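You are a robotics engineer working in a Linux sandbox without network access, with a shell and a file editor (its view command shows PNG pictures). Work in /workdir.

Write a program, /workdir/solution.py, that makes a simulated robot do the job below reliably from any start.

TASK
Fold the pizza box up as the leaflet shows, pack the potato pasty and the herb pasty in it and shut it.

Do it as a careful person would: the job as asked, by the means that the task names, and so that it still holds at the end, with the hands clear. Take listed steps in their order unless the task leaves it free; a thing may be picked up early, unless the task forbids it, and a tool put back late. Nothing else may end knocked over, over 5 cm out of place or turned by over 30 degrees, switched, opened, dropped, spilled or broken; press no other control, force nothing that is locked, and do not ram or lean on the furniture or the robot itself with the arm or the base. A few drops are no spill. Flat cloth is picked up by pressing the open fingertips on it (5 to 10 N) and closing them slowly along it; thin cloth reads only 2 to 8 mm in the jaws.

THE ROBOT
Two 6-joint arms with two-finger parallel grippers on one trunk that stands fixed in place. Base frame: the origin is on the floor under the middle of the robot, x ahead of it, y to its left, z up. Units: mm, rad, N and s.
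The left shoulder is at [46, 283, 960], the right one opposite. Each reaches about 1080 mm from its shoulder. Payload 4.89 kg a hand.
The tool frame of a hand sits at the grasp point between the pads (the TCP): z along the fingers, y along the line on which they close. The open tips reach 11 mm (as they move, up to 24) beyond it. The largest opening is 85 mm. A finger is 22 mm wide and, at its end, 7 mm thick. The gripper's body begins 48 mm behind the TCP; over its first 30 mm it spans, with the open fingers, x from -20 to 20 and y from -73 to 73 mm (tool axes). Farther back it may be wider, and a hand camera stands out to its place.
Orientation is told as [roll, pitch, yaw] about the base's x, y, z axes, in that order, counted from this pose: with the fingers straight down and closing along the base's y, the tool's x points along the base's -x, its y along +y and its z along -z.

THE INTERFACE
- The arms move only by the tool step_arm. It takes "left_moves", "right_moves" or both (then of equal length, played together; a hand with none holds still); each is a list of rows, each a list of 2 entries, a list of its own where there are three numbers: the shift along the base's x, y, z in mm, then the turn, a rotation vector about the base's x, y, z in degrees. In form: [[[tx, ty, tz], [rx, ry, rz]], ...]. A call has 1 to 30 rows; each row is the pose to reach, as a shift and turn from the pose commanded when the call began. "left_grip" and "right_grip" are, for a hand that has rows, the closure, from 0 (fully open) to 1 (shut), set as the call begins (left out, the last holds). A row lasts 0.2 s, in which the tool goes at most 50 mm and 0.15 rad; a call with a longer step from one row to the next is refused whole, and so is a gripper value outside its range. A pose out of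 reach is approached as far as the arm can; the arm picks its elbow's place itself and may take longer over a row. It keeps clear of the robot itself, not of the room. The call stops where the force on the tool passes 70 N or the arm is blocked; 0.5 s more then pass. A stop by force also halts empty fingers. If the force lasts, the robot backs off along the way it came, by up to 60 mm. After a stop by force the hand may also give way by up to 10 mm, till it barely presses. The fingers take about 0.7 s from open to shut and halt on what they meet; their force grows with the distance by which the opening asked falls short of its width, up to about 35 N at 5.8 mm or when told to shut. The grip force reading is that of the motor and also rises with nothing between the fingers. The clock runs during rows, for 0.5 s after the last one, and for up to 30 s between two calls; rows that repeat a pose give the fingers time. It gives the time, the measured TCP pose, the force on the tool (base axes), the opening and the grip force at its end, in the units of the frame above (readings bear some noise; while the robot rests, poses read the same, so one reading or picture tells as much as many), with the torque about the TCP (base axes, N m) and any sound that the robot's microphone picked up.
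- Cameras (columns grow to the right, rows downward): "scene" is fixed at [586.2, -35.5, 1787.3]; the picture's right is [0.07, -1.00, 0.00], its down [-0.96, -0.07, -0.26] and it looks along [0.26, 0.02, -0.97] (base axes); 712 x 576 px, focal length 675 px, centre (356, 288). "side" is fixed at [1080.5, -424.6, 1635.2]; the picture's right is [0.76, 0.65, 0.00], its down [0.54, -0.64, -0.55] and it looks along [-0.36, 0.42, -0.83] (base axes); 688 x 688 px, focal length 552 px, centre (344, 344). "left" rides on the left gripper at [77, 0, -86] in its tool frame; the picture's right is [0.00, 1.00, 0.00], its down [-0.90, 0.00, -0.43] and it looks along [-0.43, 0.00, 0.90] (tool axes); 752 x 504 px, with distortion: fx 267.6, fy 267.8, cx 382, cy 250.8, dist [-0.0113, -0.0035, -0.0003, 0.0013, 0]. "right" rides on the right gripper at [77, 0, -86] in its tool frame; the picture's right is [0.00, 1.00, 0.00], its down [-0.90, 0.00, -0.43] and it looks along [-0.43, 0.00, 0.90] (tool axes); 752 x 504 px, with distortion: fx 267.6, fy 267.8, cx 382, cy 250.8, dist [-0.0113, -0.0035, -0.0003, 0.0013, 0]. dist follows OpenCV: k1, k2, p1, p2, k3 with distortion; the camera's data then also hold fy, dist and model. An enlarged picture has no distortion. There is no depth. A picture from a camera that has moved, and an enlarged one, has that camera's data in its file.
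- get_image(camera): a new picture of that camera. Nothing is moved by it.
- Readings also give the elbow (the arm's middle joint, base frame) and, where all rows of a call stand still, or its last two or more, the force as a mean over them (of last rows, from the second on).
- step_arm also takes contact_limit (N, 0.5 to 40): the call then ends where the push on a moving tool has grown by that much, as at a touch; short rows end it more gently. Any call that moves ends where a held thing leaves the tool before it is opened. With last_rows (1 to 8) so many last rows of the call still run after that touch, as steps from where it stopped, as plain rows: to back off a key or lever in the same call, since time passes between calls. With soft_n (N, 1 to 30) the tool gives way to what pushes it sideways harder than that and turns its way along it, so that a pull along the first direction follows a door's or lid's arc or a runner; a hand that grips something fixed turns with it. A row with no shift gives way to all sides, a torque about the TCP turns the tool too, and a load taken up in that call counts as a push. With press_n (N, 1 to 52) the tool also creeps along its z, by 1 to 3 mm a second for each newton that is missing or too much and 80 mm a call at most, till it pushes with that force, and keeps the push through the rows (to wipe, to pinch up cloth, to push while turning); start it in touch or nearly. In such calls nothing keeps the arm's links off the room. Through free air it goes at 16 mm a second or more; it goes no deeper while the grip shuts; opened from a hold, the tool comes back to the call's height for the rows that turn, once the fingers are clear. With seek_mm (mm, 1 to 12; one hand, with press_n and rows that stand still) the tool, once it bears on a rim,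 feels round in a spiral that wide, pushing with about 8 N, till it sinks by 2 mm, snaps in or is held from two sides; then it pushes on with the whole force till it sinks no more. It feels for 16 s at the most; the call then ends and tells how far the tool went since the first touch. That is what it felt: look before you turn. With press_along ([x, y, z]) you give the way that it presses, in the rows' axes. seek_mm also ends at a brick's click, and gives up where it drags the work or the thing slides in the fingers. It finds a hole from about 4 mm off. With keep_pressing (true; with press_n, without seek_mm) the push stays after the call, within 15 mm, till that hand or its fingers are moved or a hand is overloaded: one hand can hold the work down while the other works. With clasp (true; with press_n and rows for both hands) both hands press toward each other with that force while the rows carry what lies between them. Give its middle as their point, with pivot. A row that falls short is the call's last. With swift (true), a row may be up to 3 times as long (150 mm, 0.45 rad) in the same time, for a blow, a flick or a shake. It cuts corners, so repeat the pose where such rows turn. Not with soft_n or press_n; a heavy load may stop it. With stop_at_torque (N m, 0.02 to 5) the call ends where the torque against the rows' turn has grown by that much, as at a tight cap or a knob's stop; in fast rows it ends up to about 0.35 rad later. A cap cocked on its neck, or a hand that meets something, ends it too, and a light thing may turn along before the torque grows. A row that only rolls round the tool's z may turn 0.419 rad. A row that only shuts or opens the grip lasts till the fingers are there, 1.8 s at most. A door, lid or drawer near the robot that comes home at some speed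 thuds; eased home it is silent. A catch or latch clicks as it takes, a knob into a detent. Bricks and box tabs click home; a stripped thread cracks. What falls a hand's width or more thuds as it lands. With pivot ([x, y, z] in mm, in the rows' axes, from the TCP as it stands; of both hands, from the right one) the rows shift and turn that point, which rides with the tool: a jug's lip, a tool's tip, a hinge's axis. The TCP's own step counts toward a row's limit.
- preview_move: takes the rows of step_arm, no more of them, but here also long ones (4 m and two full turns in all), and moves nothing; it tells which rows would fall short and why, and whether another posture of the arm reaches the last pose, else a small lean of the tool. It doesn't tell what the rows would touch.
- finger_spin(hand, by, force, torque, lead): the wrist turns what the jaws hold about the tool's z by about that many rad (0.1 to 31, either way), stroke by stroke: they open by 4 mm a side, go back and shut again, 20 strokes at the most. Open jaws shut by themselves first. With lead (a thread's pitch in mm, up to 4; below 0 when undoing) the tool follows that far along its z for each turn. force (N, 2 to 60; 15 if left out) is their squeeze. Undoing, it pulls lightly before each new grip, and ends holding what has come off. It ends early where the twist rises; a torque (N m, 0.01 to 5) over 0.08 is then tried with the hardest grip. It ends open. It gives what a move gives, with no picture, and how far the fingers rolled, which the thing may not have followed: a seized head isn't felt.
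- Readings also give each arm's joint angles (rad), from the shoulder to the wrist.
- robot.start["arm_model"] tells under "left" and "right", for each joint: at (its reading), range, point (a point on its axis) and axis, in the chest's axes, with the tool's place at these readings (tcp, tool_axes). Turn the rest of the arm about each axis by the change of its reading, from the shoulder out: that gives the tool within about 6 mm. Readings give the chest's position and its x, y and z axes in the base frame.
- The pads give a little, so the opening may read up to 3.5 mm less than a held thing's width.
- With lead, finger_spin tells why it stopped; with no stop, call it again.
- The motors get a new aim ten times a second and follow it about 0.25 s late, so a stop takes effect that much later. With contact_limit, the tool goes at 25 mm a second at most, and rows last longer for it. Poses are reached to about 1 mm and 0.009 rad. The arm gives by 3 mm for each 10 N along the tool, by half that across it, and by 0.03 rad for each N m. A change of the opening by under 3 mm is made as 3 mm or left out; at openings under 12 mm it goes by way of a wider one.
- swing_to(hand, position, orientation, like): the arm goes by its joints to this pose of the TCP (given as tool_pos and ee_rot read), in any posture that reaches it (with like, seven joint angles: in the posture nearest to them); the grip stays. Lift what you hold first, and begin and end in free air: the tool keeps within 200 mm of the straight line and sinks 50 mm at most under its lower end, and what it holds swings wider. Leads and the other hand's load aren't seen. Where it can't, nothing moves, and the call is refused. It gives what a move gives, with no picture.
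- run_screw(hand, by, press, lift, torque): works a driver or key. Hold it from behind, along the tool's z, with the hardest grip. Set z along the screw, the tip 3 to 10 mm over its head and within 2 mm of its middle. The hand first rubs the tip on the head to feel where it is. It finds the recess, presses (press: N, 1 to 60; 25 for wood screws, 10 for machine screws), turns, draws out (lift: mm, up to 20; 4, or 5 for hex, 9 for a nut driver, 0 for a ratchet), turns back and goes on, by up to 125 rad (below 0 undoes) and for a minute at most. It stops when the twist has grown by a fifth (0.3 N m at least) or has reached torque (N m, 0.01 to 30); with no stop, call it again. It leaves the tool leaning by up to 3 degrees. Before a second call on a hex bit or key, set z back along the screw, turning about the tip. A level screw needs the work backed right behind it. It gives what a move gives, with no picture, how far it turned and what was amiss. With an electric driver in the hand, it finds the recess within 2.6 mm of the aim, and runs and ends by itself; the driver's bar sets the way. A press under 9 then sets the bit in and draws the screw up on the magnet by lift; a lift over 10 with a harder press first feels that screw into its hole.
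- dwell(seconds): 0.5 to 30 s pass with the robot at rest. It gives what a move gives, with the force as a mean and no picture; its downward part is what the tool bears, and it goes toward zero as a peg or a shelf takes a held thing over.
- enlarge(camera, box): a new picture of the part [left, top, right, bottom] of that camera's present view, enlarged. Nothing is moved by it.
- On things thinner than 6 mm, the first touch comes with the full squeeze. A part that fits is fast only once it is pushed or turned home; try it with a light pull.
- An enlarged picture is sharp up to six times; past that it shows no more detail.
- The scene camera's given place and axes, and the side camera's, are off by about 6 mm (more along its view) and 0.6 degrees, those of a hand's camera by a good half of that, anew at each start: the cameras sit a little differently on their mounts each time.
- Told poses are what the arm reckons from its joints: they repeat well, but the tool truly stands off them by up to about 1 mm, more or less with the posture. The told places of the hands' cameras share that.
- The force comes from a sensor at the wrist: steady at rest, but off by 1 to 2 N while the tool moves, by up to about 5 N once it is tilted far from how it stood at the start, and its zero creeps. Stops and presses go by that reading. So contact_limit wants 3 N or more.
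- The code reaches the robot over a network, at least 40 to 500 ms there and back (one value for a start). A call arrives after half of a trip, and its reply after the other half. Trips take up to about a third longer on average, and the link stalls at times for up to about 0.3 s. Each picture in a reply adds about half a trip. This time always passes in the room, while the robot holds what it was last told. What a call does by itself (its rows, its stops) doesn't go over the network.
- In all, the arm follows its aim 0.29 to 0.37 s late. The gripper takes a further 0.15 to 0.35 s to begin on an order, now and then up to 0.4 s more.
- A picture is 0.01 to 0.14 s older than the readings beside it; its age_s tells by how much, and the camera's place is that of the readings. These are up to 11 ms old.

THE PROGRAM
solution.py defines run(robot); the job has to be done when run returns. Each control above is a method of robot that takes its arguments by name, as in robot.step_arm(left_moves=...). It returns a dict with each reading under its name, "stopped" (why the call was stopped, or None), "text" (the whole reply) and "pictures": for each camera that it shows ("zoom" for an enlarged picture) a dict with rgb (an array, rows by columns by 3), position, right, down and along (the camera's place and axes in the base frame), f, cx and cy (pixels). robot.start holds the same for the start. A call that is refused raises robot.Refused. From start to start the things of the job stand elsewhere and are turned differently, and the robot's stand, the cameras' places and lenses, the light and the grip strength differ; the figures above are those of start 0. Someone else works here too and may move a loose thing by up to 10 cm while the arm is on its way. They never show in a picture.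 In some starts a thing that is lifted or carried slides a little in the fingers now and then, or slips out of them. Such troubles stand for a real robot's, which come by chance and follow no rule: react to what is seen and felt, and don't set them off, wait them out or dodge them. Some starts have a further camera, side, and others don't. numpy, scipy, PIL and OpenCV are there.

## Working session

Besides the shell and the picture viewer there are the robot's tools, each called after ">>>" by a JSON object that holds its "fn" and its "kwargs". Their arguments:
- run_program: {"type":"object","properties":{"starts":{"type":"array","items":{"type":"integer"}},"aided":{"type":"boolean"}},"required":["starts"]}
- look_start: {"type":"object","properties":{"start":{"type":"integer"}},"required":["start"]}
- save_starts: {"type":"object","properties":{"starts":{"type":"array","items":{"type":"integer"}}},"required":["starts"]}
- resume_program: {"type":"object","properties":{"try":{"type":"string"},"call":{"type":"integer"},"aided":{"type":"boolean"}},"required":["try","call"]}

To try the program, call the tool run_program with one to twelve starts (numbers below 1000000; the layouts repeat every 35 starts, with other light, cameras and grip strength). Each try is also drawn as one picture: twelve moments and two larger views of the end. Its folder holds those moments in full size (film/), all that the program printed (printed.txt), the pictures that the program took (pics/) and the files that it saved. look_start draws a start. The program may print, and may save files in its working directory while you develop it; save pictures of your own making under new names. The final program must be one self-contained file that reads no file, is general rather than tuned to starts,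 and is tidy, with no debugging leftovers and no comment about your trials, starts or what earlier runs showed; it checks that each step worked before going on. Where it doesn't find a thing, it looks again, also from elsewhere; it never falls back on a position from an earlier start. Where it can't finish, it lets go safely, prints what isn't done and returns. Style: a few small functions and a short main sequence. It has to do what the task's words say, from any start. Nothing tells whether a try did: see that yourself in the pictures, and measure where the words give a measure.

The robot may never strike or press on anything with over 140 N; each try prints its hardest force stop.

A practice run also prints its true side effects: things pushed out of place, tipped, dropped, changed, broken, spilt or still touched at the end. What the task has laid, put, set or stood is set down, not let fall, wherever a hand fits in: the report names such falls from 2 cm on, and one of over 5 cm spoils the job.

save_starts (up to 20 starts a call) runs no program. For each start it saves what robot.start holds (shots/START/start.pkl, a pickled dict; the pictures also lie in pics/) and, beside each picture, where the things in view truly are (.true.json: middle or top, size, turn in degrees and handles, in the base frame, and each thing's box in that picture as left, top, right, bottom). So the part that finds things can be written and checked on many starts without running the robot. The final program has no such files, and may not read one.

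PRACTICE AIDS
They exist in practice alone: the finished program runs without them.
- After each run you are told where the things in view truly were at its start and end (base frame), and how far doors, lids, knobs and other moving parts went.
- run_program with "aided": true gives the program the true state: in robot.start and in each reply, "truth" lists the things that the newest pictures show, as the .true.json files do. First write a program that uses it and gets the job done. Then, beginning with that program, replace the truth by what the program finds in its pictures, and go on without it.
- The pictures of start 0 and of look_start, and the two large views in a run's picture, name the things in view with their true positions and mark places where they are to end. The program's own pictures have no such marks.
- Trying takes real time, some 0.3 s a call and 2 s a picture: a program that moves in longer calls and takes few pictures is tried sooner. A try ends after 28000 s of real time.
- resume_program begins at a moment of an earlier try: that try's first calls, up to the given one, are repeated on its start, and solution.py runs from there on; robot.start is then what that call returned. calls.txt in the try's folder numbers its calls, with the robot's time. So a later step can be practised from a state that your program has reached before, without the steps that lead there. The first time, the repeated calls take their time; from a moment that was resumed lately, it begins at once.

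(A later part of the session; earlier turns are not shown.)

>>> {"fn": "run_program", "kwargs": {"starts": [12,15,1,2,13,16,9,10], "aided": true}}

```text
start 12: the program ran to its end; ended at 108 s after 63 calls; force stops 0; side effects: none; picture: runs/036_start12/film.png
truly, at the start (base frame, mm): pizza box middle [852.0, 187.0, 741.0], turned 17.0 degrees; potato pasty middle [892.0, -249.0, 763.0], turned 99.0 degrees; pizza box inside top [852.0, 189.0, 743.0], turned 17.0 degrees; herb pasty middle [792.0, -256.0, 763.0], turned 90.0 degrees; pizza box left back ear middle [718.0, 262.0, 741.0], turned to 0.0 degrees (shut 90.0, open 0.0); cooling board middle [842.0, -252.0, 746.0], turned 94.0 degrees; pizza box left side middle [751.0, 156.0, 741.0], turned to 0.0 degrees (shut 90.0, open 0.0); pizza box left lid wing middle [695.0, 370.0, 741.0], turned to 0.0 degrees (shut 90.0, open 0.0); pizza box left front ear middle [784.0, 49.0, 741.0], turned to -0.0 degrees (shut 90.0, open 0.0); pizza box back wall middle [819.0, 294.0, 741.0], turned to -0.0 degrees (shut 90.0, open 0.0); pizza box lid middle [788.0, 395.0, 741.0], turned to 0.0 degrees (shut 90.0, open 0.0)
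truly, at the end (base frame, mm): pizza box middle [732.0, 172.0, 742.0], turned 0.0 degrees; potato pasty middle [892.0, -249.0, 763.0], turned 99.0 degrees; pizza box inside top [732.0, 174.0, 743.0], turned 0.0 degrees; herb pasty middle [792.0, -255.0, 763.0], turned 105.0 degrees; cooling board middle [842.0, -252.0, 746.0], turned 94.0 degrees; pizza box left lid wing middle [634.0, 392.0, 742.0], turned to 0.1 degrees (shut 90.0, open 0.0); pizza box lid flap middle [729.0, 491.0, 742.0], turned to 0.1 degrees (shut 90.0, open 0.0); pizza box lid middle [730.0, 390.0, 741.0], turned to 0.0 degrees (shut 90.0, open 0.0); pizza box inner wall middle [733.0, 6.0, 742.0], turned to 0.0 degrees (shut 90.0, open 0.0); pizza box left back ear middle [625.0, 282.0, 742.0], turned to -0.0 degrees (shut 90.0, open 0.0); pizza box wall top middle [733.0, 33.0, 742.0], turned to 0.0 degrees (shut 90.0, open 0.0); pizza box right lid wing middle [826.0, 393.0, 742.0], turned to 0.2 degrees (shut 90.0, open 0.0); pizza box back wall middle [731.0, 284.0, 742.0], turned to -0.0 degrees (shut 90.0, open 0.0); pizza box right front ear middle [838.0, 61.0, 742.0], turned to 0.0 degrees (shut 90.0, open 0.0); pizza box front wall middle [732.0, 61.0, 742.0], turned to 0.0 degrees (shut 90.0, open 0.0); pizza box right back ear middle [837.0, 284.0, 742.0], turned to 0.1 degrees (shut 90.0, open 0.0)
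truly, parts that move: pizza box left back ear turns from 90 (shut) to 0 (open) degrees: 0 at the start, 0 to 0 on the way, -0 at the end; pizza box left side turns from 90 (shut) to 0 (open) degrees: 0 at the start, 0 to 0 on the way, 0 at the end; pizza box left lid wing turns from 90 (shut) to 0 (open) degrees: 0 at the start, 0 to 0.1 on the way, 0.1 at the end; pizza box left front ear turns from 90 (shut) to 0 (open) degrees: -0 at the start, -0 to -0 on the way, 0 at the end; pizza box back wall turns from 90 (shut) to 0 (open) degrees: -0 at the start, -0 to -0 on the way, -0 at the end; pizza box lid turns from 90 (shut) to 0 (open) degrees: 0 at the start, 0 to 0 on the way, 0 at the end; pizza box lid flap turns from 90 (shut) to 0 (open) degrees: 0 at the start, 0 to 0.1 on the way, 0.1 at the end; pizza box front wall turns from 90 (shut) to 0 (open) degrees: -0 at the start, -0 to -0 on the way, 0 at the end
VARIANT skew51
13s blank [851.8 188.1 740. ] 17.3 mount [0.1 1.4 3.  0.1 0.4 0.2] len 960.0 edge 680.7 true ([852.0, 187.0, 741.0], 17.0)
24s dragged: e=[ 2.6  3.2 -3.7] F=[ 3.6  7.2 16.1] w=0.0  [ 6.7 -2.4 19.5]
29s blank [750.3 169.8 740. ] 4.8 mount [ 0.   0.1 -0.1 -0.   0.   0. ] len 830.0 edge None true ([750.0, 169.0, 742.0], 5.0)
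40s dragged: e=[ 1.8  3.2 -3.4] F=[-0.7  8.3 17.1] w=0.0  [ 1.4  4.4 16.9]
45s blank [735.6 171.2 740. ] 1.6 mount [ 0.   0.1 -0.1 -0.   0.   0. ] len 800.0 edge None true ([736.0, 171.0, 742.0], 1.0)
56s dragged: e=[ 1.   3.7 -3.6] F=[-0.1  7.1 16.5] w=0.0  [-0.1  5.  17. ]
60s blank [731.8 172.7 740. ] 0.5 mount [ 0.   0.1 -0.1 -0.   0.   0. ] len 795.0 edge None true ([732.0, 172.0, 742.0], 0.0)
r 849.0 lean 0.0
r 750.0 lean 0.0
92s grip: e=[0.4 0.4 1.1] F=[ 0.1 -0.   1.6] w=51.5  51 2.1
102s held: e=[0.3 0.5 0.3] F=[-0.4  0.  -0.2] w=56.4  0.1

start 15: the program ran to its end; ended at 91 s after 62 calls; force stops 0; side effects: none; picture: runs/036_start15/film.png
truly, at the start (base frame, mm): pizza box middle [828.0, 238.0, 741.0], turned 50.0 degrees; potato pasty middle [817.0, -87.0, 763.0], turned -62.0 degrees; pizza box inside top [827.0, 239.0, 743.0], turned 50.0 degrees; herb pasty middle [909.0, -48.0, 763.0], turned -71.0 degrees; pizza box lid middle [661.0, 376.0, 741.0], turned to -0.0 degrees (shut 90.0, open 0.0); pizza box lid flap middle [583.0, 441.0, 741.0], turned to -0.0 degrees (shut 90.0, open 0.0); pizza box right lid wing middle [720.0, 452.0, 741.0], turned to 0.0 degrees (shut 90.0, open 0.0); pizza box left lid wing middle [597.0, 304.0, 741.0], turned to 0.0 degrees (shut 90.0, open 0.0); pizza box back wall middle [743.0, 309.0, 741.0], turned to -0.0 degrees (shut 90.0, open 0.0); pizza box right back ear middle [811.0, 390.0, 741.0], turned to 0.0 degrees (shut 90.0, open 0.0); pizza box left back ear middle [676.0, 227.0, 741.0], turned to 0.0 degrees (shut 90.0, open 0.0); cooling board middle [863.0, -68.0, 746.0], turned -67.0 degrees; pizza box right side middle [896.0, 320.0, 741.0], turned to -0.0 degrees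 (shut 90.0, open 0.0); pizza box left side middle [761.0, 156.0, 741.0], turned to 0.0 degrees (shut 90.0, open 0.0); pizza box left front ear middle [847.0, 84.0, 741.0], turned to -0.0 degrees (shut 90.0, open 0.0)
truly, at the end (base frame, mm): pizza box middle [682.0, 169.0, 742.0], turned 1.0 degrees; potato pasty middle [817.0, -88.0, 763.0], turned -62.0 degrees; pizza box inside top [682.0, 171.0, 743.0], turned 1.0 degrees; herb pasty middle [909.0, -49.0, 763.0], turned -71.0 degrees; cooling board middle [863.0, -68.0, 746.0], turned -67.0 degrees; pizza box right front ear middle [791.0, 59.0, 742.0], turned to 0.1 degrees (shut 90.0, open 0.0); pizza box inner wall middle [686.0, 2.0, 742.0], turned to 0.0 degrees (shut 90.0, open 0.0); pizza box wall top middle [685.0, 30.0, 742.0], turned to 0.0 degrees (shut 90.0, open 0.0); pizza box front wall middle [684.0, 58.0, 742.0], turned to 0.0 degrees (shut 90.0, open 0.0); pizza box left lid wing middle [582.0, 388.0, 742.0], turned to 0.1 degrees (shut 90.0, open 0.0); pizza box lid flap middle [676.0, 488.0, 742.0], turned to 0.2 degrees (shut 90.0, open 0.0); pizza box lid middle [678.0, 386.0, 741.0], turned to -0.0 degrees (shut 90.0, open 0.0); pizza box right side middle [788.0, 171.0, 742.0], turned to 0.1 degrees (shut 90.0, open 0.0); pizza box left front ear middle [579.0, 54.0, 742.0], turned to 0.0 degrees (shut 90.0, open 0.0); pizza box left back ear middle [574.0, 278.0, 742.0], turned to 0.0 degrees (shut 90.0, open 0.0); pizza box right lid wing middle [774.0, 392.0, 742.0], turned to 0.2 degrees (shut 90.0, open 0.0)
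truly, parts that move: pizza box lid turns from 90 (shut) to 0 (open) degrees: -0 at the start, -0 to -0 on the way, -0 at the end; pizza box lid flap turns from 90 (shut) to 0 (open) degrees: -0 at the start, -0 to 0.2 on the way, 0.2 at the end; pizza box right lid wing turns from 90 (shut) to 0 (open) degrees: 0 at the start, 0 to 0.2 on the way, 0.2 at the end; pizza box left lid wing turns from 90 (shut) to 0 (open) degrees: 0 at the start, 0 to 0.1 on the way, 0.1 at the end; pizza box back wall turns from 90 (shut) to 0 (open) degrees: -0 at the start, -0 to -0 on the way, 0 at the end; pizza box right back ear turns from 90 (shut) to 0 (open) degrees: 0 at the start, 0 to 0.1 on the way, 0.1 at the end; pizza box left back ear turns from 90 (shut) to 0 (open) degrees: 0 at the start, 0 to 0.1 on the way, 0 at the end; pizza box right side turns from 90 (shut) to 0 (open) degrees: -0 at the start, -0 to 0.1 on the way, 0.1 at the end
VARIANT full
12s blank [828.2 240.3 740. ] 50.5 mount [  1.1   0.9 -10.9  -0.3  -0.4  -0.2] len 795.0 edge 631.2 true ([828.0, 238.0, 741.0], 50.0)
24s dragged: e=[-0.6  1.9 -3.7] F=[-5.   4.5 15.9] w=0.0  [ 7.6  3.3 18.5]
29s blank [731.1 174.6 740. ] 17.0 mount [-0.   0.  -0.1  0.   0.   0. ] len 770.0 edge None true ([731.0, 172.0, 742.0], 17.0)
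38s dragged: e=[ 1.2  3.4 -3.5] F=[-0.8  5.  13.2] w=0.0  [ 5.   5.9 18. ]
43s blank [692.4 170.9 740. ] 5.0 mount [-0.   0.1 -0.1 -0.   0.   0. ] len 790.0 edge None true ([691.0, 168.0, 742.0], 5.0)
52s dragged: e=[ 1.6  3.4 -3.4] F=[-2.   5.9 16.3] w=0.0  [ 1.6  6.3 18. ]
56s blank [683.2 171.5 740. ] 1.4 mount [-0.   0.1 -0.1 -0.   0.   0. ] len 795.0 edge None true ([682.0, 169.0, 742.0], 1.0)
r 927.0 lean False
r 827.0 lean 0.0
78s grip: e=[-0.5  0.6  0.2] F=[-0.  -0.3  0.1] w=52.0  0 22.1
86s held: e=[-0.2  0.1 -0.2] F=[-0.5  0.3 -1. ] w=52.0  21.3

start 1: the program ran to its end; ended at 65 s after 49 calls; force stops 0; side effects: none; picture: runs/036_start1/film.png
truly, at the start (base frame, mm): pizza box middle [779.0, 158.0, 741.0], turned 0.0 degrees; potato pasty middle [814.0, -204.0, 763.0], turned 32.0 degrees; pizza box inside top [779.0, 160.0, 743.0], turned 0.0 degrees; herb pasty middle [769.0, -115.0, 763.0], turned 23.0 degrees; cooling board middle [792.0, -160.0, 746.0], turned 27.0 degrees; pizza box left back ear middle [673.0, 269.0, 741.0], turned to 0.0 degrees (shut 90.0, open 0.0); pizza box left side middle [673.0, 158.0, 741.0], turned to 0.0 degrees (shut 90.0, open 0.0); pizza box left lid wing middle [683.0, 378.0, 741.0], turned to 0.0 degrees (shut 90.0, open 0.0); pizza box left front ear middle [673.0, 45.0, 741.0], turned to -0.0 degrees (shut 90.0, open 0.0); pizza box back wall middle [779.0, 269.0, 741.0], turned to -0.0 degrees (shut 90.0, open 0.0); pizza box inner wall middle [779.0, -9.0, 741.0], turned to 0.0 degrees (shut 90.0, open 0.0); pizza box wall top middle [779.0, 19.0, 741.0], turned to -0.0 degrees (shut 90.0, open 0.0); pizza box lid middle [779.0, 375.0, 741.0], turned to 0.0 degrees (shut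 90.0, open 0.0); pizza box front wall middle [779.0, 47.0, 741.0], turned to -0.0 degrees (shut 90.0, open 0.0)
truly, at the end (base frame, mm): pizza box middle [632.0, 171.0, 742.0], turned 0.0 degrees; potato pasty middle [814.0, -204.0, 763.0], turned 32.0 degrees; pizza box inside top [632.0, 173.0, 743.0], turned 0.0 degrees; herb pasty middle [770.0, -115.0, 763.0], turned 23.0 degrees; cooling board middle [792.0, -160.0, 746.0], turned 27.0 degrees; pizza box right front ear middle [739.0, 59.0, 742.0], turned to 0.0 degrees (shut 90.0, open 0.0); pizza box inner wall middle [633.0, 5.0, 742.0], turned to 0.0 degrees (shut 90.0, open 0.0); pizza box wall top middle [633.0, 32.0, 742.0], turned to 0.0 degrees (shut 90.0, open 0.0); pizza box front wall middle [633.0, 60.0, 742.0], turned to 0.0 degrees (shut 90.0, open 0.0); pizza box left lid wing middle [536.0, 392.0, 742.0], turned to 0.1 degrees (shut 90.0, open 0.0); pizza box lid flap middle [632.0, 490.0, 742.0], turned to 0.1 degrees (shut 90.0, open 0.0); pizza box lid middle [632.0, 389.0, 741.0], turned to -0.0 degrees (shut 90.0, open 0.0); pizza box right side middle [739.0, 172.0, 742.0], turned to 0.1 degrees (shut 90.0, open 0.0); pizza box left front ear middle [527.0, 59.0, 742.0], turned to 0.0 degrees (shut 90.0, open 0.0); pizza box left back ear middle [526.0, 282.0, 742.0], turned to 0.0 degrees (shut 90.0, open 0.0); pizza box right lid wing middle [728.0, 392.0, 742.0], turned to 0.1 degrees (shut 90.0, open 0.0)
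truly, parts that move: pizza box left back ear turns from 90 (shut) to 0 (open) degrees: 0 at the start, 0 to 0 on the way, 0 at the end; pizza box left side turns from 90 (shut) to 0 (open) degrees: 0 at the start, 0 to 0.1 on the way, 0.1 at the end; pizza box left lid wing turns from 90 (shut) to 0 (open) degrees: 0 at the start, 0 to 0.1 on the way, 0.1 at the end; pizza box left front ear turns from 90 (shut) to 0 (open) degrees: -0 at the start, -0 to -0 on the way, 0 at the end; pizza box back wall turns from 90 (shut) to 0 (open) degrees: -0 at the start, -0 to -0 on the way, -0 at the end; pizza box inner wall turns from 90 (shut) to 0 (open) degrees: 0 at the start, 0 to 0 on the way, 0 at the end; pizza box wall top turns from 90 (shut) to 0 (open) degrees: -0 at the start, -0 to -0 on the way, 0 at the end; pizza box lid turns from 90 (shut) to 0 (open) degrees: 0 at the start, 0 to 0 on the way, -0 at the end
VARIANT land25
11s blank [779.2 159.7 740. ] 0.3 mount [-0.   0.9 -5.9  0.2  0.2  0.1] len 940.0 edge 581.0 true ([779.0, 158.0, 741.0], 0.0)
23s dragged: e=[ 4.8  0.7 -3.9] F=[ 8.   0.5 17.6] w=0.0  [ 7.4 -1.7 20.1]
27s blank [646.  170.6 740. ] 0.4 mount [ 0.   0.1 -0.1 -0.   0.   0. ] len 810.0 edge None true ([645.0, 169.0, 742.0], 0.0)
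37s dragged: e=[ 1.8  4.1 -3.7] F=[ 0.7  7.7 16.1] w=0.0  [ 0.7  6.6 19. ]
41s blank [633.  172.1 740. ] 0.3 mount [ 0.   0.  -0.1 -0.   0.   0. ] len 790.0 edge None true ([632.0, 171.0, 742.0], 0.0)
r 784.0 lean 0.0
r 772.0 lean 0.0
63s landed: e=[0.4 0.  0. ] F=[0.1 0.8 1. ] w=75.9

start 2: the program ran to its end; ended at 80 s after 56 calls; force stops 0; side effects: none; picture: runs/036_start2/film.png
truly, at the start (base frame, mm): pizza box middle [802.0, 175.0, 741.0], turned 20.0 degrees; potato pasty middle [861.0, -200.0, 763.0], turned 56.0 degrees; pizza box inside top [802.0, 177.0, 743.0], turned 20.0 degrees; herb pasty middle [782.0, -138.0, 763.0], turned 47.0 degrees; pizza box left back ear middle [665.0, 244.0, 741.0], turned to 0.0 degrees (shut 90.0, open 0.0); pizza box left side middle [702.0, 139.0, 741.0], turned to 0.0 degrees (shut 90.0, open 0.0); pizza box left lid wing middle [638.0, 350.0, 741.0], turned to 0.0 degrees (shut 90.0, open 0.0); pizza box back wall middle [765.0, 280.0, 741.0], turned to -0.0 degrees (shut 90.0, open 0.0); pizza box left front ear middle [741.0, 33.0, 741.0], turned to -0.0 degrees (shut 90.0, open 0.0); cooling board middle [821.0, -169.0, 746.0], turned 51.0 degrees; pizza box lid middle [729.0, 380.0, 741.0], turned to 0.0 degrees (shut 90.0, open 0.0); pizza box lid flap middle [695.0, 475.0, 741.0], turned to 0.0 degrees (shut 90.0, open 0.0); pizza box front wall middle [840.0, 70.0, 741.0], turned to -0.0 degrees (shut 90.0, open 0.0); pizza box wall top middle [849.0, 44.0, 741.0], turned to -0.0 degrees (shut 90.0, open 0.0); pizza box right back ear middle [865.0, 315.0, 741.0], turned to 0.0 degrees (shut 90.0, open 0.0)
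truly, at the end (base frame, mm): pizza box middle [680.0, 172.0, 742.0], turned 1.0 degrees; potato pasty middle [861.0, -200.0, 763.0], turned 56.0 degrees; pizza box inside top [680.0, 173.0, 743.0], turned 1.0 degrees; herb pasty middle [783.0, -138.0, 763.0], turned 47.0 degrees; cooling board middle [821.0, -169.0, 746.0], turned 51.0 degrees; pizza box inner wall middle [683.0, 5.0, 742.0], turned to 0.0 degrees (shut 90.0, open 0.0); pizza box wall top middle [683.0, 33.0, 742.0], turned to 0.0 degrees (shut 90.0, open 0.0); pizza box right front ear middle [788.0, 61.0, 742.0], turned to 0.0 degrees (shut 90.0, open 0.0); pizza box front wall middle [682.0, 60.0, 742.0], turned to 0.0 degrees (shut 90.0, open 0.0); pizza box left lid wing middle [580.0, 390.0, 742.0], turned to 0.1 degrees (shut 90.0, open 0.0); pizza box lid flap middle [674.0, 490.0, 742.0], turned to 0.1 degrees (shut 90.0, open 0.0); pizza box lid middle [676.0, 389.0, 741.0], turned to 0.0 degrees (shut 90.0, open 0.0); pizza box left front ear middle [576.0, 57.0, 742.0], turned to 0.0 degrees (shut 90.0, open 0.0); pizza box left back ear middle [572.0, 281.0, 742.0], turned to -0.0 degrees (shut 90.0, open 0.0); pizza box right side middle [786.0, 174.0, 742.0], turned to 0.1 degrees (shut 90.0, open 0.0); pizza box right lid wing middle [772.0, 394.0, 742.0], turned to 0.2 degrees (shut 90.0, open 0.0)
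truly, parts that move: pizza box left back ear turns from 90 (shut) to 0 (open) degrees: 0 at the start, 0 to 0 on the way, -0 at the end; pizza box left side turns from 90 (shut) to 0 (open) degrees: 0 at the start, 0 to 0.1 on the way, 0.1 at the end; pizza box left lid wing turns from 90 (shut) to 0 (open) degrees: 0 at the start, 0 to 0.1 on the way, 0.1 at the end; pizza box back wall turns from 90 (shut) to 0 (open) degrees: -0 at the start, -0 to -0 on the way, -0 at the end; pizza box left front ear turns from 90 (shut) to 0 (open) degrees: -0 at the start, -0 to -0 on the way, 0 at the end; pizza box lid turns from 90 (shut) to 0 (open) degrees: 0 at the start, 0 to 0 on the way, 0 at the end; pizza box lid flap turns from 90 (shut) to 0 (open) degrees: 0 at the start, 0 to 0.1 on the way, 0.1 at the end; pizza box front wall turns from 90 (shut) to 0 (open) degrees: -0 at the start, -0 to -0 on the way, 0 at the end
VARIANT land10
11s blank [802.7 174.5 740. ] 19.1 mount [-1.5  0.5  6.4  0.1  0.1  0.1] len 936.6666666666666 edge 630.7 true ([802.0, 175.0, 741.0], 20.0)
21s dragged: e=[ 2.3  2.3 -4.2] F=[ 3.4  5.2 14.6] w=0.0  [ 8.6  0.3 18.2]
25s blank [701.  169.6 740. ] 5.2 mount [ 0.  0. -0.  0.  0.  0.] len 845.0 edge None true ([700.0, 169.0, 742.0], 6.0)
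34s dragged: e=[ 1.7  3.5 -4.2] F=[-1.5  7.4 18. ] w=0.0  [ 2.6  6.1 14.9]
39s blank [684.1 171.8 740. ] 1.5 mount [ 0.  0. -0. -0.  0.  0.] len 795.0 edge None true ([683.0, 171.0, 742.0], 2.0)
48s dragged: e=[ 1.5  2.2 -4.1] F=[ 0.   7.7 17.9] w=0.0  [ 0.3  5.7 16.3]
54s blank [681.  172.3 740. ] 0.4 mount [ 0.  0. -0. -0.  0.  0.] len 790.0 edge None true ([680.0, 172.0, 742.0], 1.0)
solution.py:1098: RuntimeWarning: invalid value encountered in arccos
  rot=grasp_attitude(hand,p); print('r',np.linalg.norm(hand.away(p.origin)).round(),'lean',rot is not None and np.degrees(np.arccos(-rot[2,2])).round())
r 831.0 lean nan
r 775.0 lean 0.0
79s landed: e=[ 0.2 -0.6  0. ] F=[-0.5 -0.1  0.4] w=76.4

start 13: the program ran to its end; ended at 111 s after 62 calls; force stops 0; side effects: none; picture: runs/036_start13/film.png
truly, at the start (base frame, mm): pizza box middle [750.0, 110.0, 741.0], turned 39.0 degrees; potato pasty middle [811.0, -197.0, 763.0], turned 162.0 degrees; pizza box inside top [749.0, 111.0, 743.0], turned 39.0 degrees; herb pasty middle [772.0, -289.0, 763.0], turned 153.0 degrees; pizza box left lid wing middle [537.0, 221.0, 741.0], turned to 0.0 degrees (shut 90.0, open 0.0); pizza box left back ear middle [598.0, 130.0, 741.0], turned to 0.0 degrees (shut 90.0, open 0.0); pizza box lid middle [614.0, 279.0, 741.0], turned to -0.0 degrees (shut 90.0, open 0.0); pizza box back wall middle [680.0, 196.0, 741.0], turned to -0.0 degrees (shut 90.0, open 0.0); pizza box lid flap middle [550.0, 358.0, 741.0], turned to 0.0 degrees (shut 90.0, open 0.0); pizza box left side middle [667.0, 43.0, 741.0], turned to 0.0 degrees (shut 90.0, open 0.0); pizza box right lid wing middle [686.0, 342.0, 741.0], turned to 0.0 degrees (shut 90.0, open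 0.0); pizza box right back ear middle [763.0, 263.0, 741.0], turned to 0.0 degrees (shut 90.0, open 0.0); cooling board middle [791.0, -243.0, 746.0], turned 157.0 degrees; pizza box right side middle [833.0, 176.0, 741.0], turned to -0.0 degrees (shut 90.0, open 0.0); pizza box left front ear middle [738.0, -44.0, 741.0], turned to -0.0 degrees (shut 90.0, open 0.0); pizza box front wall middle [820.0, 23.0, 741.0], turned to -0.0 degrees (shut 90.0, open 0.0)
truly, at the end (base frame, mm): pizza box middle [633.0, 171.0, 742.0], turned 1.0 degrees; potato pasty middle [811.0, -197.0, 763.0], turned 162.0 degrees; pizza box inside top [633.0, 173.0, 743.0], turned 1.0 degrees; herb pasty middle [772.0, -290.0, 763.0], turned 153.0 degrees; cooling board middle [791.0, -243.0, 746.0], turned 157.0 degrees; pizza box left lid wing middle [532.0, 389.0, 742.0], turned to 0.1 degrees (shut 90.0, open 0.0); pizza box lid flap middle [625.0, 490.0, 742.0], turned to 0.1 degrees (shut 90.0, open 0.0); pizza box lid middle [628.0, 388.0, 741.0], turned to 0.0 degrees (shut 90.0, open 0.0); pizza box left back ear middle [524.0, 279.0, 742.0], turned to 0.0 degrees (shut 90.0, open 0.0); pizza box right lid wing middle [724.0, 394.0, 742.0], turned to 0.2 degrees (shut 90.0, open 0.0); pizza box back wall middle [630.0, 282.0, 742.0], turned to -0.0 degrees (shut 90.0, open 0.0); pizza box inner wall middle [637.0, 4.0, 742.0], turned to 0.0 degrees (shut 90.0, open 0.0); pizza box wall top middle [636.0, 32.0, 742.0], turned to 0.0 degrees (shut 90.0, open 0.0); pizza box right back ear middle [736.0, 284.0, 742.0], turned to 0.1 degrees (shut 90.0, open 0.0); pizza box right front ear middle [741.0, 61.0, 742.0], turned to 0.0 degrees (shut 90.0, open 0.0); pizza box left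 side middle [527.0, 169.0, 742.0], turned to 0.1 degrees (shut 90.0, open 0.0)
truly, parts that move: pizza box left lid wing turns from 90 (shut) to 0 (open) degrees: 0 at the start, 0 to 0.1 on the way, 0.1 at the end; pizza box left back ear turns from 90 (shut) to 0 (open) degrees: 0 at the start, 0 to 0.1 on the way, 0 at the end; pizza box lid turns from 90 (shut) to 0 (open) degrees: -0 at the start, -0 to -0 on the way, 0 at the end; pizza box back wall turns from 90 (shut) to 0 (open) degrees: -0 at the start, -0 to -0 on the way, -0 at the end; pizza box lid flap turns from 90 (shut) to 0 (open) degrees: 0 at the start, 0 to 0.1 on the way, 0.1 at the end; pizza box left side turns from 90 (shut) to 0 (open) degrees: 0 at the start, 0 to 0.1 on the way, 0.1 at the end; pizza box right lid wing turns from 90 (shut) to 0 (open) degrees: 0 at the start, 0 to 0.2 on the way, 0.2 at the end; pizza box right back ear turns from 90 (shut) to 0 (open) degrees: 0 at the start, 0 to 0.1 on the way, 0.1 at the end
VARIANT minus3
14s blank [748.7 110.3 740. ] 38.7 mount [-1.1  0.9 -1.4  0.1 -0.1 -0. ] len 753.3333333333334 edge 580.4 true ([750.0, 110.0, 741.0], 39.0)
27s dragged: e=[-0.2 -1.5 -3.5] F=[-5.1 -1.8 15.8] w=0.0  [ 9.  -1.5 17.6]
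32s blank [656.1 157.7 740. ] 11.3 mount [-0.   0.1 -0.1 -0.   0.   0. ] len 835.0 edge None true ([656.0, 157.0, 742.0], 11.0)
43s dragged: e=[ 0.8  4.7 -3.6] F=[-2.3  5.1 17.8] w=0.0  [ 2.4  7.2 17. ]
48s blank [637.2 169.6 740. ] 3.5 mount [-0.   0.1 -0.2 -0.   0.   0. ] len 795.0 edge None true ([637.0, 169.0, 742.0], 4.0)
59s dragged: e=[ 1.3  2.9 -3.7] F=[-0.9  7.3 15.3] w=0.0  [-0.9  5.8 20.4]
64s blank [632.6 171.7 740. ] 1.2 mount [-0.   0.1 -0.2 -0.   0.   0. ] len 795.0 edge None true ([633.0, 171.0, 742.0], 1.0)
r 783.0 lean 0.0
r 724.0 lean 0.0
96s grip: e=[0.4 0.4 0.7] F=[-0.8  0.   1. ] w=49.9  48.5 3.7
105s held: e=[0.3 0.5 0. ] F=[-0.4  0.6 -1.2] w=49.9  3.7

start 16: the program ran to its end; ended at 141 s after 75 calls; force stops 0; side effects: none; picture: runs/036_start16/film.png
truly, at the start (base frame, mm): pizza box middle [843.0, 187.0, 741.0], turned 35.0 degrees; potato pasty middle [772.0, -97.0, 763.0], turned -129.0 degrees; pizza box inside top [842.0, 189.0, 743.0], turned 35.0 degrees; herb pasty middle [844.0, -167.0, 763.0], turned -138.0 degrees; cooling board middle [808.0, -132.0, 746.0], turned -134.0 degrees; pizza box left lid wing middle [639.0, 314.0, 741.0], turned to 0.0 degrees (shut 90.0, open 0.0); pizza box lid flap middle [662.0, 450.0, 741.0], turned to 0.0 degrees (shut 90.0, open 0.0); pizza box lid middle [720.0, 366.0, 741.0], turned to 0.0 degrees (shut 90.0, open 0.0); pizza box left back ear middle [693.0, 218.0, 741.0], turned to 0.0 degrees (shut 90.0, open 0.0); pizza box back wall middle [780.0, 279.0, 741.0], turned to -0.0 degrees (shut 90.0, open 0.0); pizza box right lid wing middle [797.0, 423.0, 741.0], turned to 0.0 degrees (shut 90.0, open 0.0); pizza box left front ear middle [819.0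, 34.0, 741.0], turned to -0.0 degrees (shut 90.0, open 0.0); pizza box right back ear middle [867.0, 338.0, 741.0], turned to 0.0 degrees (shut 90.0, open 0.0); pizza box left side middle [755.0, 127.0, 741.0], turned to 0.0 degrees (shut 90.0, open 0.0)
truly, at the end (base frame, mm): pizza box middle [632.0, 172.0, 742.0], turned 0.0 degrees; potato pasty middle [756.0, -116.0, 763.0], turned -115.0 degrees; pizza box inside top [632.0, 174.0, 743.0], turned 0.0 degrees; herb pasty middle [836.0, -175.0, 763.0], turned -130.0 degrees; cooling board middle [796.0, -145.0, 746.0], turned -126.0 degrees; pizza box inner wall middle [632.0, 5.0, 742.0], turned to -0.0 degrees (shut 90.0, open 0.0); pizza box right front ear middle [738.0, 60.0, 742.0], turned to 0.1 degrees (shut 90.0, open 0.0); pizza box wall top middle [632.0, 33.0, 742.0], turned to -0.0 degrees (shut 90.0, open 0.0); pizza box front wall middle [632.0, 61.0, 742.0], turned to 0.0 degrees (shut 90.0, open 0.0); pizza box left lid wing middle [535.0, 392.0, 742.0], turned to 0.1 degrees (shut 90.0, open 0.0); pizza box lid flap middle [631.0, 491.0, 742.0], turned to 0.2 degrees (shut 90.0, open 0.0); pizza box lid middle [631.0, 389.0, 741.0], turned to -0.0 degrees (shut 90.0, open 0.0); pizza box left back ear middle [525.0, 282.0, 742.0], turned to 0.0 degrees (shut 90.0, open 0.0); pizza box right side middle [738.0, 172.0, 742.0], turned to 0.1 degrees (shut 90.0, open 0.0); pizza box left front ear middle [526.0, 59.0, 742.0], turned to 0.0 degrees (shut 90.0, open 0.0); pizza box right lid wing middle [727.0, 393.0, 742.0], turned to 0.2 degrees (shut 90.0, open 0.0)
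truly, parts that move: pizza box left lid wing turns from 90 (shut) to 0 (open) degrees: 0 at the start, 0 to 0.1 on the way, 0.1 at the end; pizza box lid flap turns from 90 (shut) to 0 (open) degrees: 0 at the start, 0 to 0.2 on the way, 0.2 at the end; pizza box lid turns from 90 (shut) to 0 (open) degrees: 0 at the start, 0 to 0 on the way, -0 at the end; pizza box left back ear turns from 90 (shut) to 0 (open) degrees: 0 at the start, 0 to 0.1 on the way, 0 at the end; pizza box back wall turns from 90 (shut) to 0 (open) degrees: -0 at the start, -0 to -0 on the way, 0 at the end; pizza box right lid wing turns from 90 (shut) to 0 (open) degrees: 0 at the start, 0 to 0.2 on the way, 0.2 at the end; pizza box left front ear turns from 90 (shut) to 0 (open) degrees: -0 at the start, -0 to -0 on the way, 0 at the end; pizza box right back ear turns from 90 (shut) to 0 (open) degrees: 0 at the start, 0 to 0.1 on the way, 0 at the end
VARIANT skewsoft
14s blank [841.8 188.  740. ] 34.7 mount [-1.7 -5.  -5.6 -0.5 -0.4 -0.1] len 1055.0 edge 580.7 true ([843.0, 187.0, 741.0], 35.0)
28s dragged: e=[ 3.1  1.4 -3.4] F=[ 4.7  3.4 14.8] w=0.0  [ 6.9 -2.8 16.8]
32s blank [671.9 164.1 740. ] 11.2 mount [-0.   0.  -0.1 -0.   0.   0. ] len 860.0 edge None true ([672.0, 163.0, 742.0], 11.0)
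44s dragged: e=[ 1.9  3.7 -3.4] F=[-1.4  7.9 17. ] w=0.0  [ 3.7  5.7 17.7]
48s blank [639.5 169.2 740. ] 3.6 mount [-0.   0.1 -0.1 -0.   0.   0. ] len 795.0 edge None true ([640.0, 169.0, 742.0], 3.0)
60s dragged: e=[ 1.4  3.8 -3.5] F=[-1.8  7.6 18.2] w=0.0  [ 0.8  6.5 16.7]
65s blank [633.9 171.9 740. ] 1.2 mount [-0.   0.  -0.1 -0.   0.   0. ] len 790.0 edge None true ([634.0, 172.0, 742.0], 1.0)
74s dragged: e=[ 1.2  3.6 -3.3] F=[-1.   7.4 17.6] w=0.0  [ 1.1  6.  16.4]
79s blank [631.7 172.4 740. ] 0.4 mount [-0.   0.  -0.1 -0.   0.   0. ] len 790.0 edge None true ([632.0, 172.0, 742.0], 0.0)
r 814.0 lean 0.0
r 760.0 lean 0.0
115s grip: e=[0.4 0.6 0.7] F=[0.2 0.4 0.8] w=62.4  62.0 0.0
118s grip: e=[0.4 0.6 0.8] F=[0.3 0.2 0.8] w=60.8  60.5 1.2
122s grip: e=[0.4 0.6 0.8] F=[ 0.2 -0.   0.8] w=60.0  59.0 0.8
126s grip: e=[0.4 0.6 1.1] F=[0.3 0.3 0.9] w=57.6  57.5 5.0
134s held: e=[0.2 0.6 0.6] F=[ 0.3 -0.  -0.8] w=57.6  5.4

start 9: the program ran to its end; ended at 91 s after 55 calls; force stops 0; side effects: none; picture: runs/036_start9/film.png
truly, at the start (base frame, mm): pizza box middle [731.0, -38.0, 741.0], turned -5.0 degrees; potato pasty middle [815.0, -323.0, 763.0], turned 161.0 degrees; pizza box inside top [731.0, -37.0, 743.0], turned -5.0 degrees; herb pasty middle [775.0, -415.0, 763.0], turned 152.0 degrees; pizza box left back ear middle [635.0, 81.0, 741.0], turned to 0.0 degrees (shut 90.0, open 0.0); pizza box left lid wing middle [655.0, 190.0, 741.0], turned to 0.0 degrees (shut 90.0, open 0.0); pizza box back wall middle [741.0, 72.0, 741.0], turned to -0.0 degrees (shut 90.0, open 0.0); pizza box lid middle [750.0, 178.0, 741.0], turned to 0.0 degrees (shut 90.0, open 0.0); pizza box left side middle [625.0, -29.0, 741.0], turned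 to 0.0 degrees (shut 90.0, open 0.0); pizza box lid flap middle [759.0, 279.0, 741.0], turned to 0.0 degrees (shut 90.0, open 0.0); pizza box right lid wing middle [846.0, 173.0, 741.0], turned to 0.0 degrees (shut 90.0, open 0.0); pizza box right back ear middle [847.0, 62.0, 741.0], turned to 0.0 degrees (shut 90.0, open 0.0); pizza box left front ear middle [616.0, -141.0, 741.0], turned to -0.0 degrees (shut 90.0, open 0.0); pizza box right side middle [837.0, -48.0, 741.0], turned to 0.0 degrees (shut 90.0, open 0.0); pizza box front wall middle [721.0, -149.0, 741.0], turned to -0.0 degrees (shut 90.0, open 0.0); pizza box wall top middle [719.0, -177.0, 741.0], turned to -0.0 degrees (shut 90.0, open 0.0)
truly, at the end (base frame, mm): pizza box middle [632.0, 173.0, 742.0], turned 0.0 degrees; potato pasty middle [815.0, -323.0, 763.0], turned 161.0 degrees; pizza box inside top [632.0, 174.0, 743.0], turned 0.0 degrees; herb pasty middle [774.0, -415.0, 763.0], turned 152.0 degrees; cooling board middle [795.0, -369.0, 746.0], turned 156.0 degrees; pizza box left lid wing middle [537.0, 394.0, 742.0], turned to 0.2 degrees (shut 90.0, open 0.0); pizza box lid flap middle [633.0, 491.0, 742.0], turned to 0.6 degrees (shut 90.0, open 0.0); pizza box lid middle [633.0, 390.0, 741.0], turned to 0.0 degrees (shut 90.0, open 0.0); pizza box left back ear middle [526.0, 284.0, 742.0], turned to 0.0 degrees (shut 90.0, open 0.0); pizza box right lid wing middle [729.0, 393.0, 742.0], turned to 0.1 degrees (shut 90.0, open 0.0); pizza box back wall middle [632.0, 284.0, 741.0], turned to -0.0 degrees (shut 90.0, open 0.0); pizza box right back ear middle [738.0, 283.0, 742.0], turned to 0.1 degrees (shut 90.0, open 0.0); pizza box left side middle [525.0, 173.0, 742.0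], turned to 0.1 degrees (shut 90.0, open 0.0); pizza box right side middle [738.0, 172.0, 742.0], turned to 0.1 degrees (shut 90.0, open 0.0)
truly, parts that move: pizza box left back ear turns from 90 (shut) to 0 (open) degrees: 0 at the start, 0 to 0.1 on the way, 0 at the end; pizza box left lid wing turns from 90 (shut) to 0 (open) degrees: 0 at the start, 0 to 0.2 on the way, 0.2 at the end; pizza box back wall turns from 90 (shut) to 0 (open) degrees: -0 at the start, -0 to -0 on the way, -0 at the end; pizza box lid turns from 90 (shut) to 0 (open) degrees: 0 at the start, 0 to 0 on the way, 0 at the end; pizza box left side turns from 90 (shut) to 0 (open) degrees: 0 at the start, 0 to 0.1 on the way, 0.1 at the end; pizza box lid flap turns from 90 (shut) to 0 (open) degrees: 0 at the start, 0 to 0.6 on the way, 0.6 at the end; pizza box right lid wing turns from 90 (shut) to 0 (open) degrees: 0 at the start, 0 to 0.1 on the way, 0.1 at the end; pizza box right back ear turns from 90 (shut) to 0 (open) degrees: 0 at the start, 0 to 0.1 on the way, 0.1 at the end
VARIANT minus5
13s blank [731.3 -39.4 740. ] -5.1 mount [ 2.2  0.1 -3.6 -0.1  0.  -0. ] len 1023.3333333333334 edge 581.0 true ([731.0, -38.0, 741.0], -5.0)
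26s dragged: e=[ 2.9 -1.7 -3.7] F=[ 4.1 -6.8 18.3] w=0.0  [ 2.4 -7.2 17.3]
31s blank [643.3 152.3 740. ] -1.0 mount [-0.   0.1 -0.1 -0.   0.   0. ] len 820.0 edge None true ([643.0, 153.0, 742.0], -1.0)
41s dragged: e=[ 2.   3.4 -3.9] F=[ 1.1  8.4 15.5] w=0.0  [-0.2  4.5 17.5]
46s blank [632.  172.1 740. ] -0.2 mount [ 0.   0.1 -0.1 -0.   0.   0. ] len 795.0 edge None true ([632.0, 173.0, 742.0], 0.0)
r 761.0 lean 0.0
r 715.0 lean 0.0
76s grip: e=[-0.4 -0.1  0.5] F=[ 0.9 -1.2  1.5] w=49.3  46 7.6
85s held: e=[-0.7  0.2  0. ] F=[ 0.  -0.3 -1.3] w=49.3  6.7

start 10: the program ran to its end; ended at 65 s after 45 calls; force stops 0; side effects: none; picture: runs/036_start10/film.png
truly, at the start (base frame, mm): pizza box middle [793.0, 204.0, 741.0], turned 4.0 degrees; potato pasty middle [997.0, -175.0, 763.0], turned -118.0 degrees; pizza box inside top [793.0, 206.0, 743.0], turned 4.0 degrees; herb pasty middle [1081.0, -229.0, 763.0], turned -127.0 degrees; pizza box left side middle [687.0, 197.0, 741.0], turned to 0.0 degrees (shut 90.0, open 0.0); pizza box left back ear middle [680.0, 308.0, 741.0], turned to 0.0 degrees (shut 90.0, open 0.0); pizza box left front ear middle [695.0, 85.0, 741.0], turned to -0.0 degrees (shut 90.0, open 0.0); pizza box left lid wing middle [682.0, 418.0, 741.0], turned to 0.0 degrees (shut 90.0, open 0.0); pizza box back wall middle [786.0, 315.0, 741.0], turned to -0.0 degrees (shut 90.0, open 0.0); pizza box front wall middle [801.0, 93.0, 741.0], turned to -0.0 degrees (shut 90.0, open 0.0); pizza box lid middle [778.0, 421.0, 741.0], turned to 0.0 degrees (shut 90.0, open 0.0); pizza box wall top middle [803.0, 65.0, 741.0], turned to -0.0 degrees (shut 90.0, open 0.0); pizza box inner wall middle [805.0, 38.0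, 741.0], turned to 0.0 degrees (shut 90.0, open 0.0); pizza box right side middle [899.0, 212.0, 741.0], turned to 0.0 degrees (shut 90.0, open 0.0); pizza box right back ear middle [891.0, 322.0, 741.0], turned to 0.0 degrees (shut 90.0, open 0.0); pizza box lid flap middle [772.0, 522.0, 741.0], turned to 0.0 degrees (shut 90.0, open 0.0)
truly, at the end (base frame, mm): pizza box middle [681.0, 171.0, 742.0], turned 0.0 degrees; potato pasty middle [997.0, -175.0, 763.0], turned -118.0 degrees; pizza box inside top [681.0, 173.0, 743.0], turned 0.0 degrees; herb pasty middle [1081.0, -229.0, 763.0], turned -127.0 degrees; cooling board middle [1039.0, -202.0, 746.0], turned -123.0 degrees; pizza box left lid wing middle [584.0, 391.0, 742.0], turned to 0.1 degrees (shut 90.0, open 0.0); pizza box lid flap middle [680.0, 490.0, 742.0], turned to 0.3 degrees (shut 90.0, open 0.0); pizza box lid middle [680.0, 388.0, 741.0], turned to 0.0 degrees (shut 90.0, open 0.0); pizza box left back ear middle [575.0, 281.0, 742.0], turned to 0.0 degrees (shut 90.0, open 0.0); pizza box right lid wing middle [776.0, 392.0, 742.0], turned to 0.2 degrees (shut 90.0, open 0.0); pizza box back wall middle [681.0, 282.0, 741.0], turned to -0.0 degrees (shut 90.0, open 0.0); pizza box right front ear middle [788.0, 59.0, 742.0], turned to 0.0 degrees (shut 90.0, open 0.0); pizza box right back ear middle [787.0, 282.0, 742.0], turned to 0.1 degrees (shut 90.0, open 0.0); pizza box left side middle [575.0, 170.0, 742.0], turned to 0.1 degrees (shut 90.0, open 0.0); pizza box inner wall middle [682.0, 4.0, 742.0], turned to -0.0 degrees (shut 90.0, open 0.0); pizza box wall top middle [682.0, 32.0, 742.0], turned to 0.0 degrees (shut 90.0, open 0.0)
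truly, parts that move: pizza box left side turns from 90 (shut) to 0 (open) degrees: 0 at the start, 0 to 0.1 on the way, 0.1 at the end; pizza box left back ear turns from 90 (shut) to 0 (open) degrees: 0 at the start, 0 to 0 on the way, 0 at the end; pizza box left front ear turns from 90 (shut) to 0 (open) degrees: -0 at the start, -0 to 0.1 on the way, 0.1 at the end; pizza box left lid wing turns from 90 (shut) to 0 (open) degrees: 0 at the start, 0 to 0.1 on the way, 0.1 at the end; pizza box back wall turns from 90 (shut) to 0 (open) degrees: -0 at the start, -0 to -0 on the way, -0 at the end; pizza box front wall turns from 90 (shut) to 0 (open) degrees: -0 at the start, -0 to -0 on the way, 0 at the end; pizza box lid turns from 90 (shut) to 0 (open) degrees: 0 at the start, 0 to 0 on the way, 0 at the end; pizza box wall top turns from 90 (shut) to 0 (open) degrees: -0 at the start, -0 to -0 on the way, 0 at the end
VARIANT none
13s blank [791.6 205.7 740. ] 4.0 mount [-4.1  1.5 -6.8  0.3  0.2  0.2] len 1021.6666666666666 edge 629.3 true ([793.0, 204.0, 741.0], 4.0)
24s dragged: e=[ 2.8  2.4 -3.7] F=[ 4.   5.6 15.2] w=0.0  [ 0.9 -0.1 28.9]
28s blank [688.4 173.9 740. ] 1.1 mount [ 0.   0.  -0.1 -0.   0.   0. ] len 805.0 edge None true ([690.0, 172.0, 742.0], 1.0)
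37s dragged: e=[ 1.   3.7 -3.9] F=[ 0.5  8.1 19.7] w=0.0  [ 1.2  7.  17.8]
42s blank [680.2 172.4 740. ] 0.4 mount [ 0.   0.  -0.1 -0.   0.   0. ] len 790.0 edge None true ([681.0, 171.0, 742.0], 0.0)
r 1039.0 lean False
r 968.0 lean 24.0
```

```bash
cd /workdir; ls -la --time-style=full-iso runs/036*/printed.txt | cut -c40-
```

```text
8 23:55:06.037494177 +0000 runs/036_start1/printed.txt
8 23:54:38.701493024 +0000 runs/036_start10/printed.txt
8 23:56:16.495353860 +0000 runs/036_start12/printed.txt
8 23:56:19.292243280 +0000 runs/036_start13/printed.txt
8 23:56:16.194016084 +0000 runs/036_start15/printed.txt
8 23:57:27.917049195 +0000 runs/036_start16/printed.txt
8 23:56:16.585497153 +0000 runs/036_start2/printed.txt
8 23:55:24.269886975 +0000 runs/036_start9/printed.txt
```

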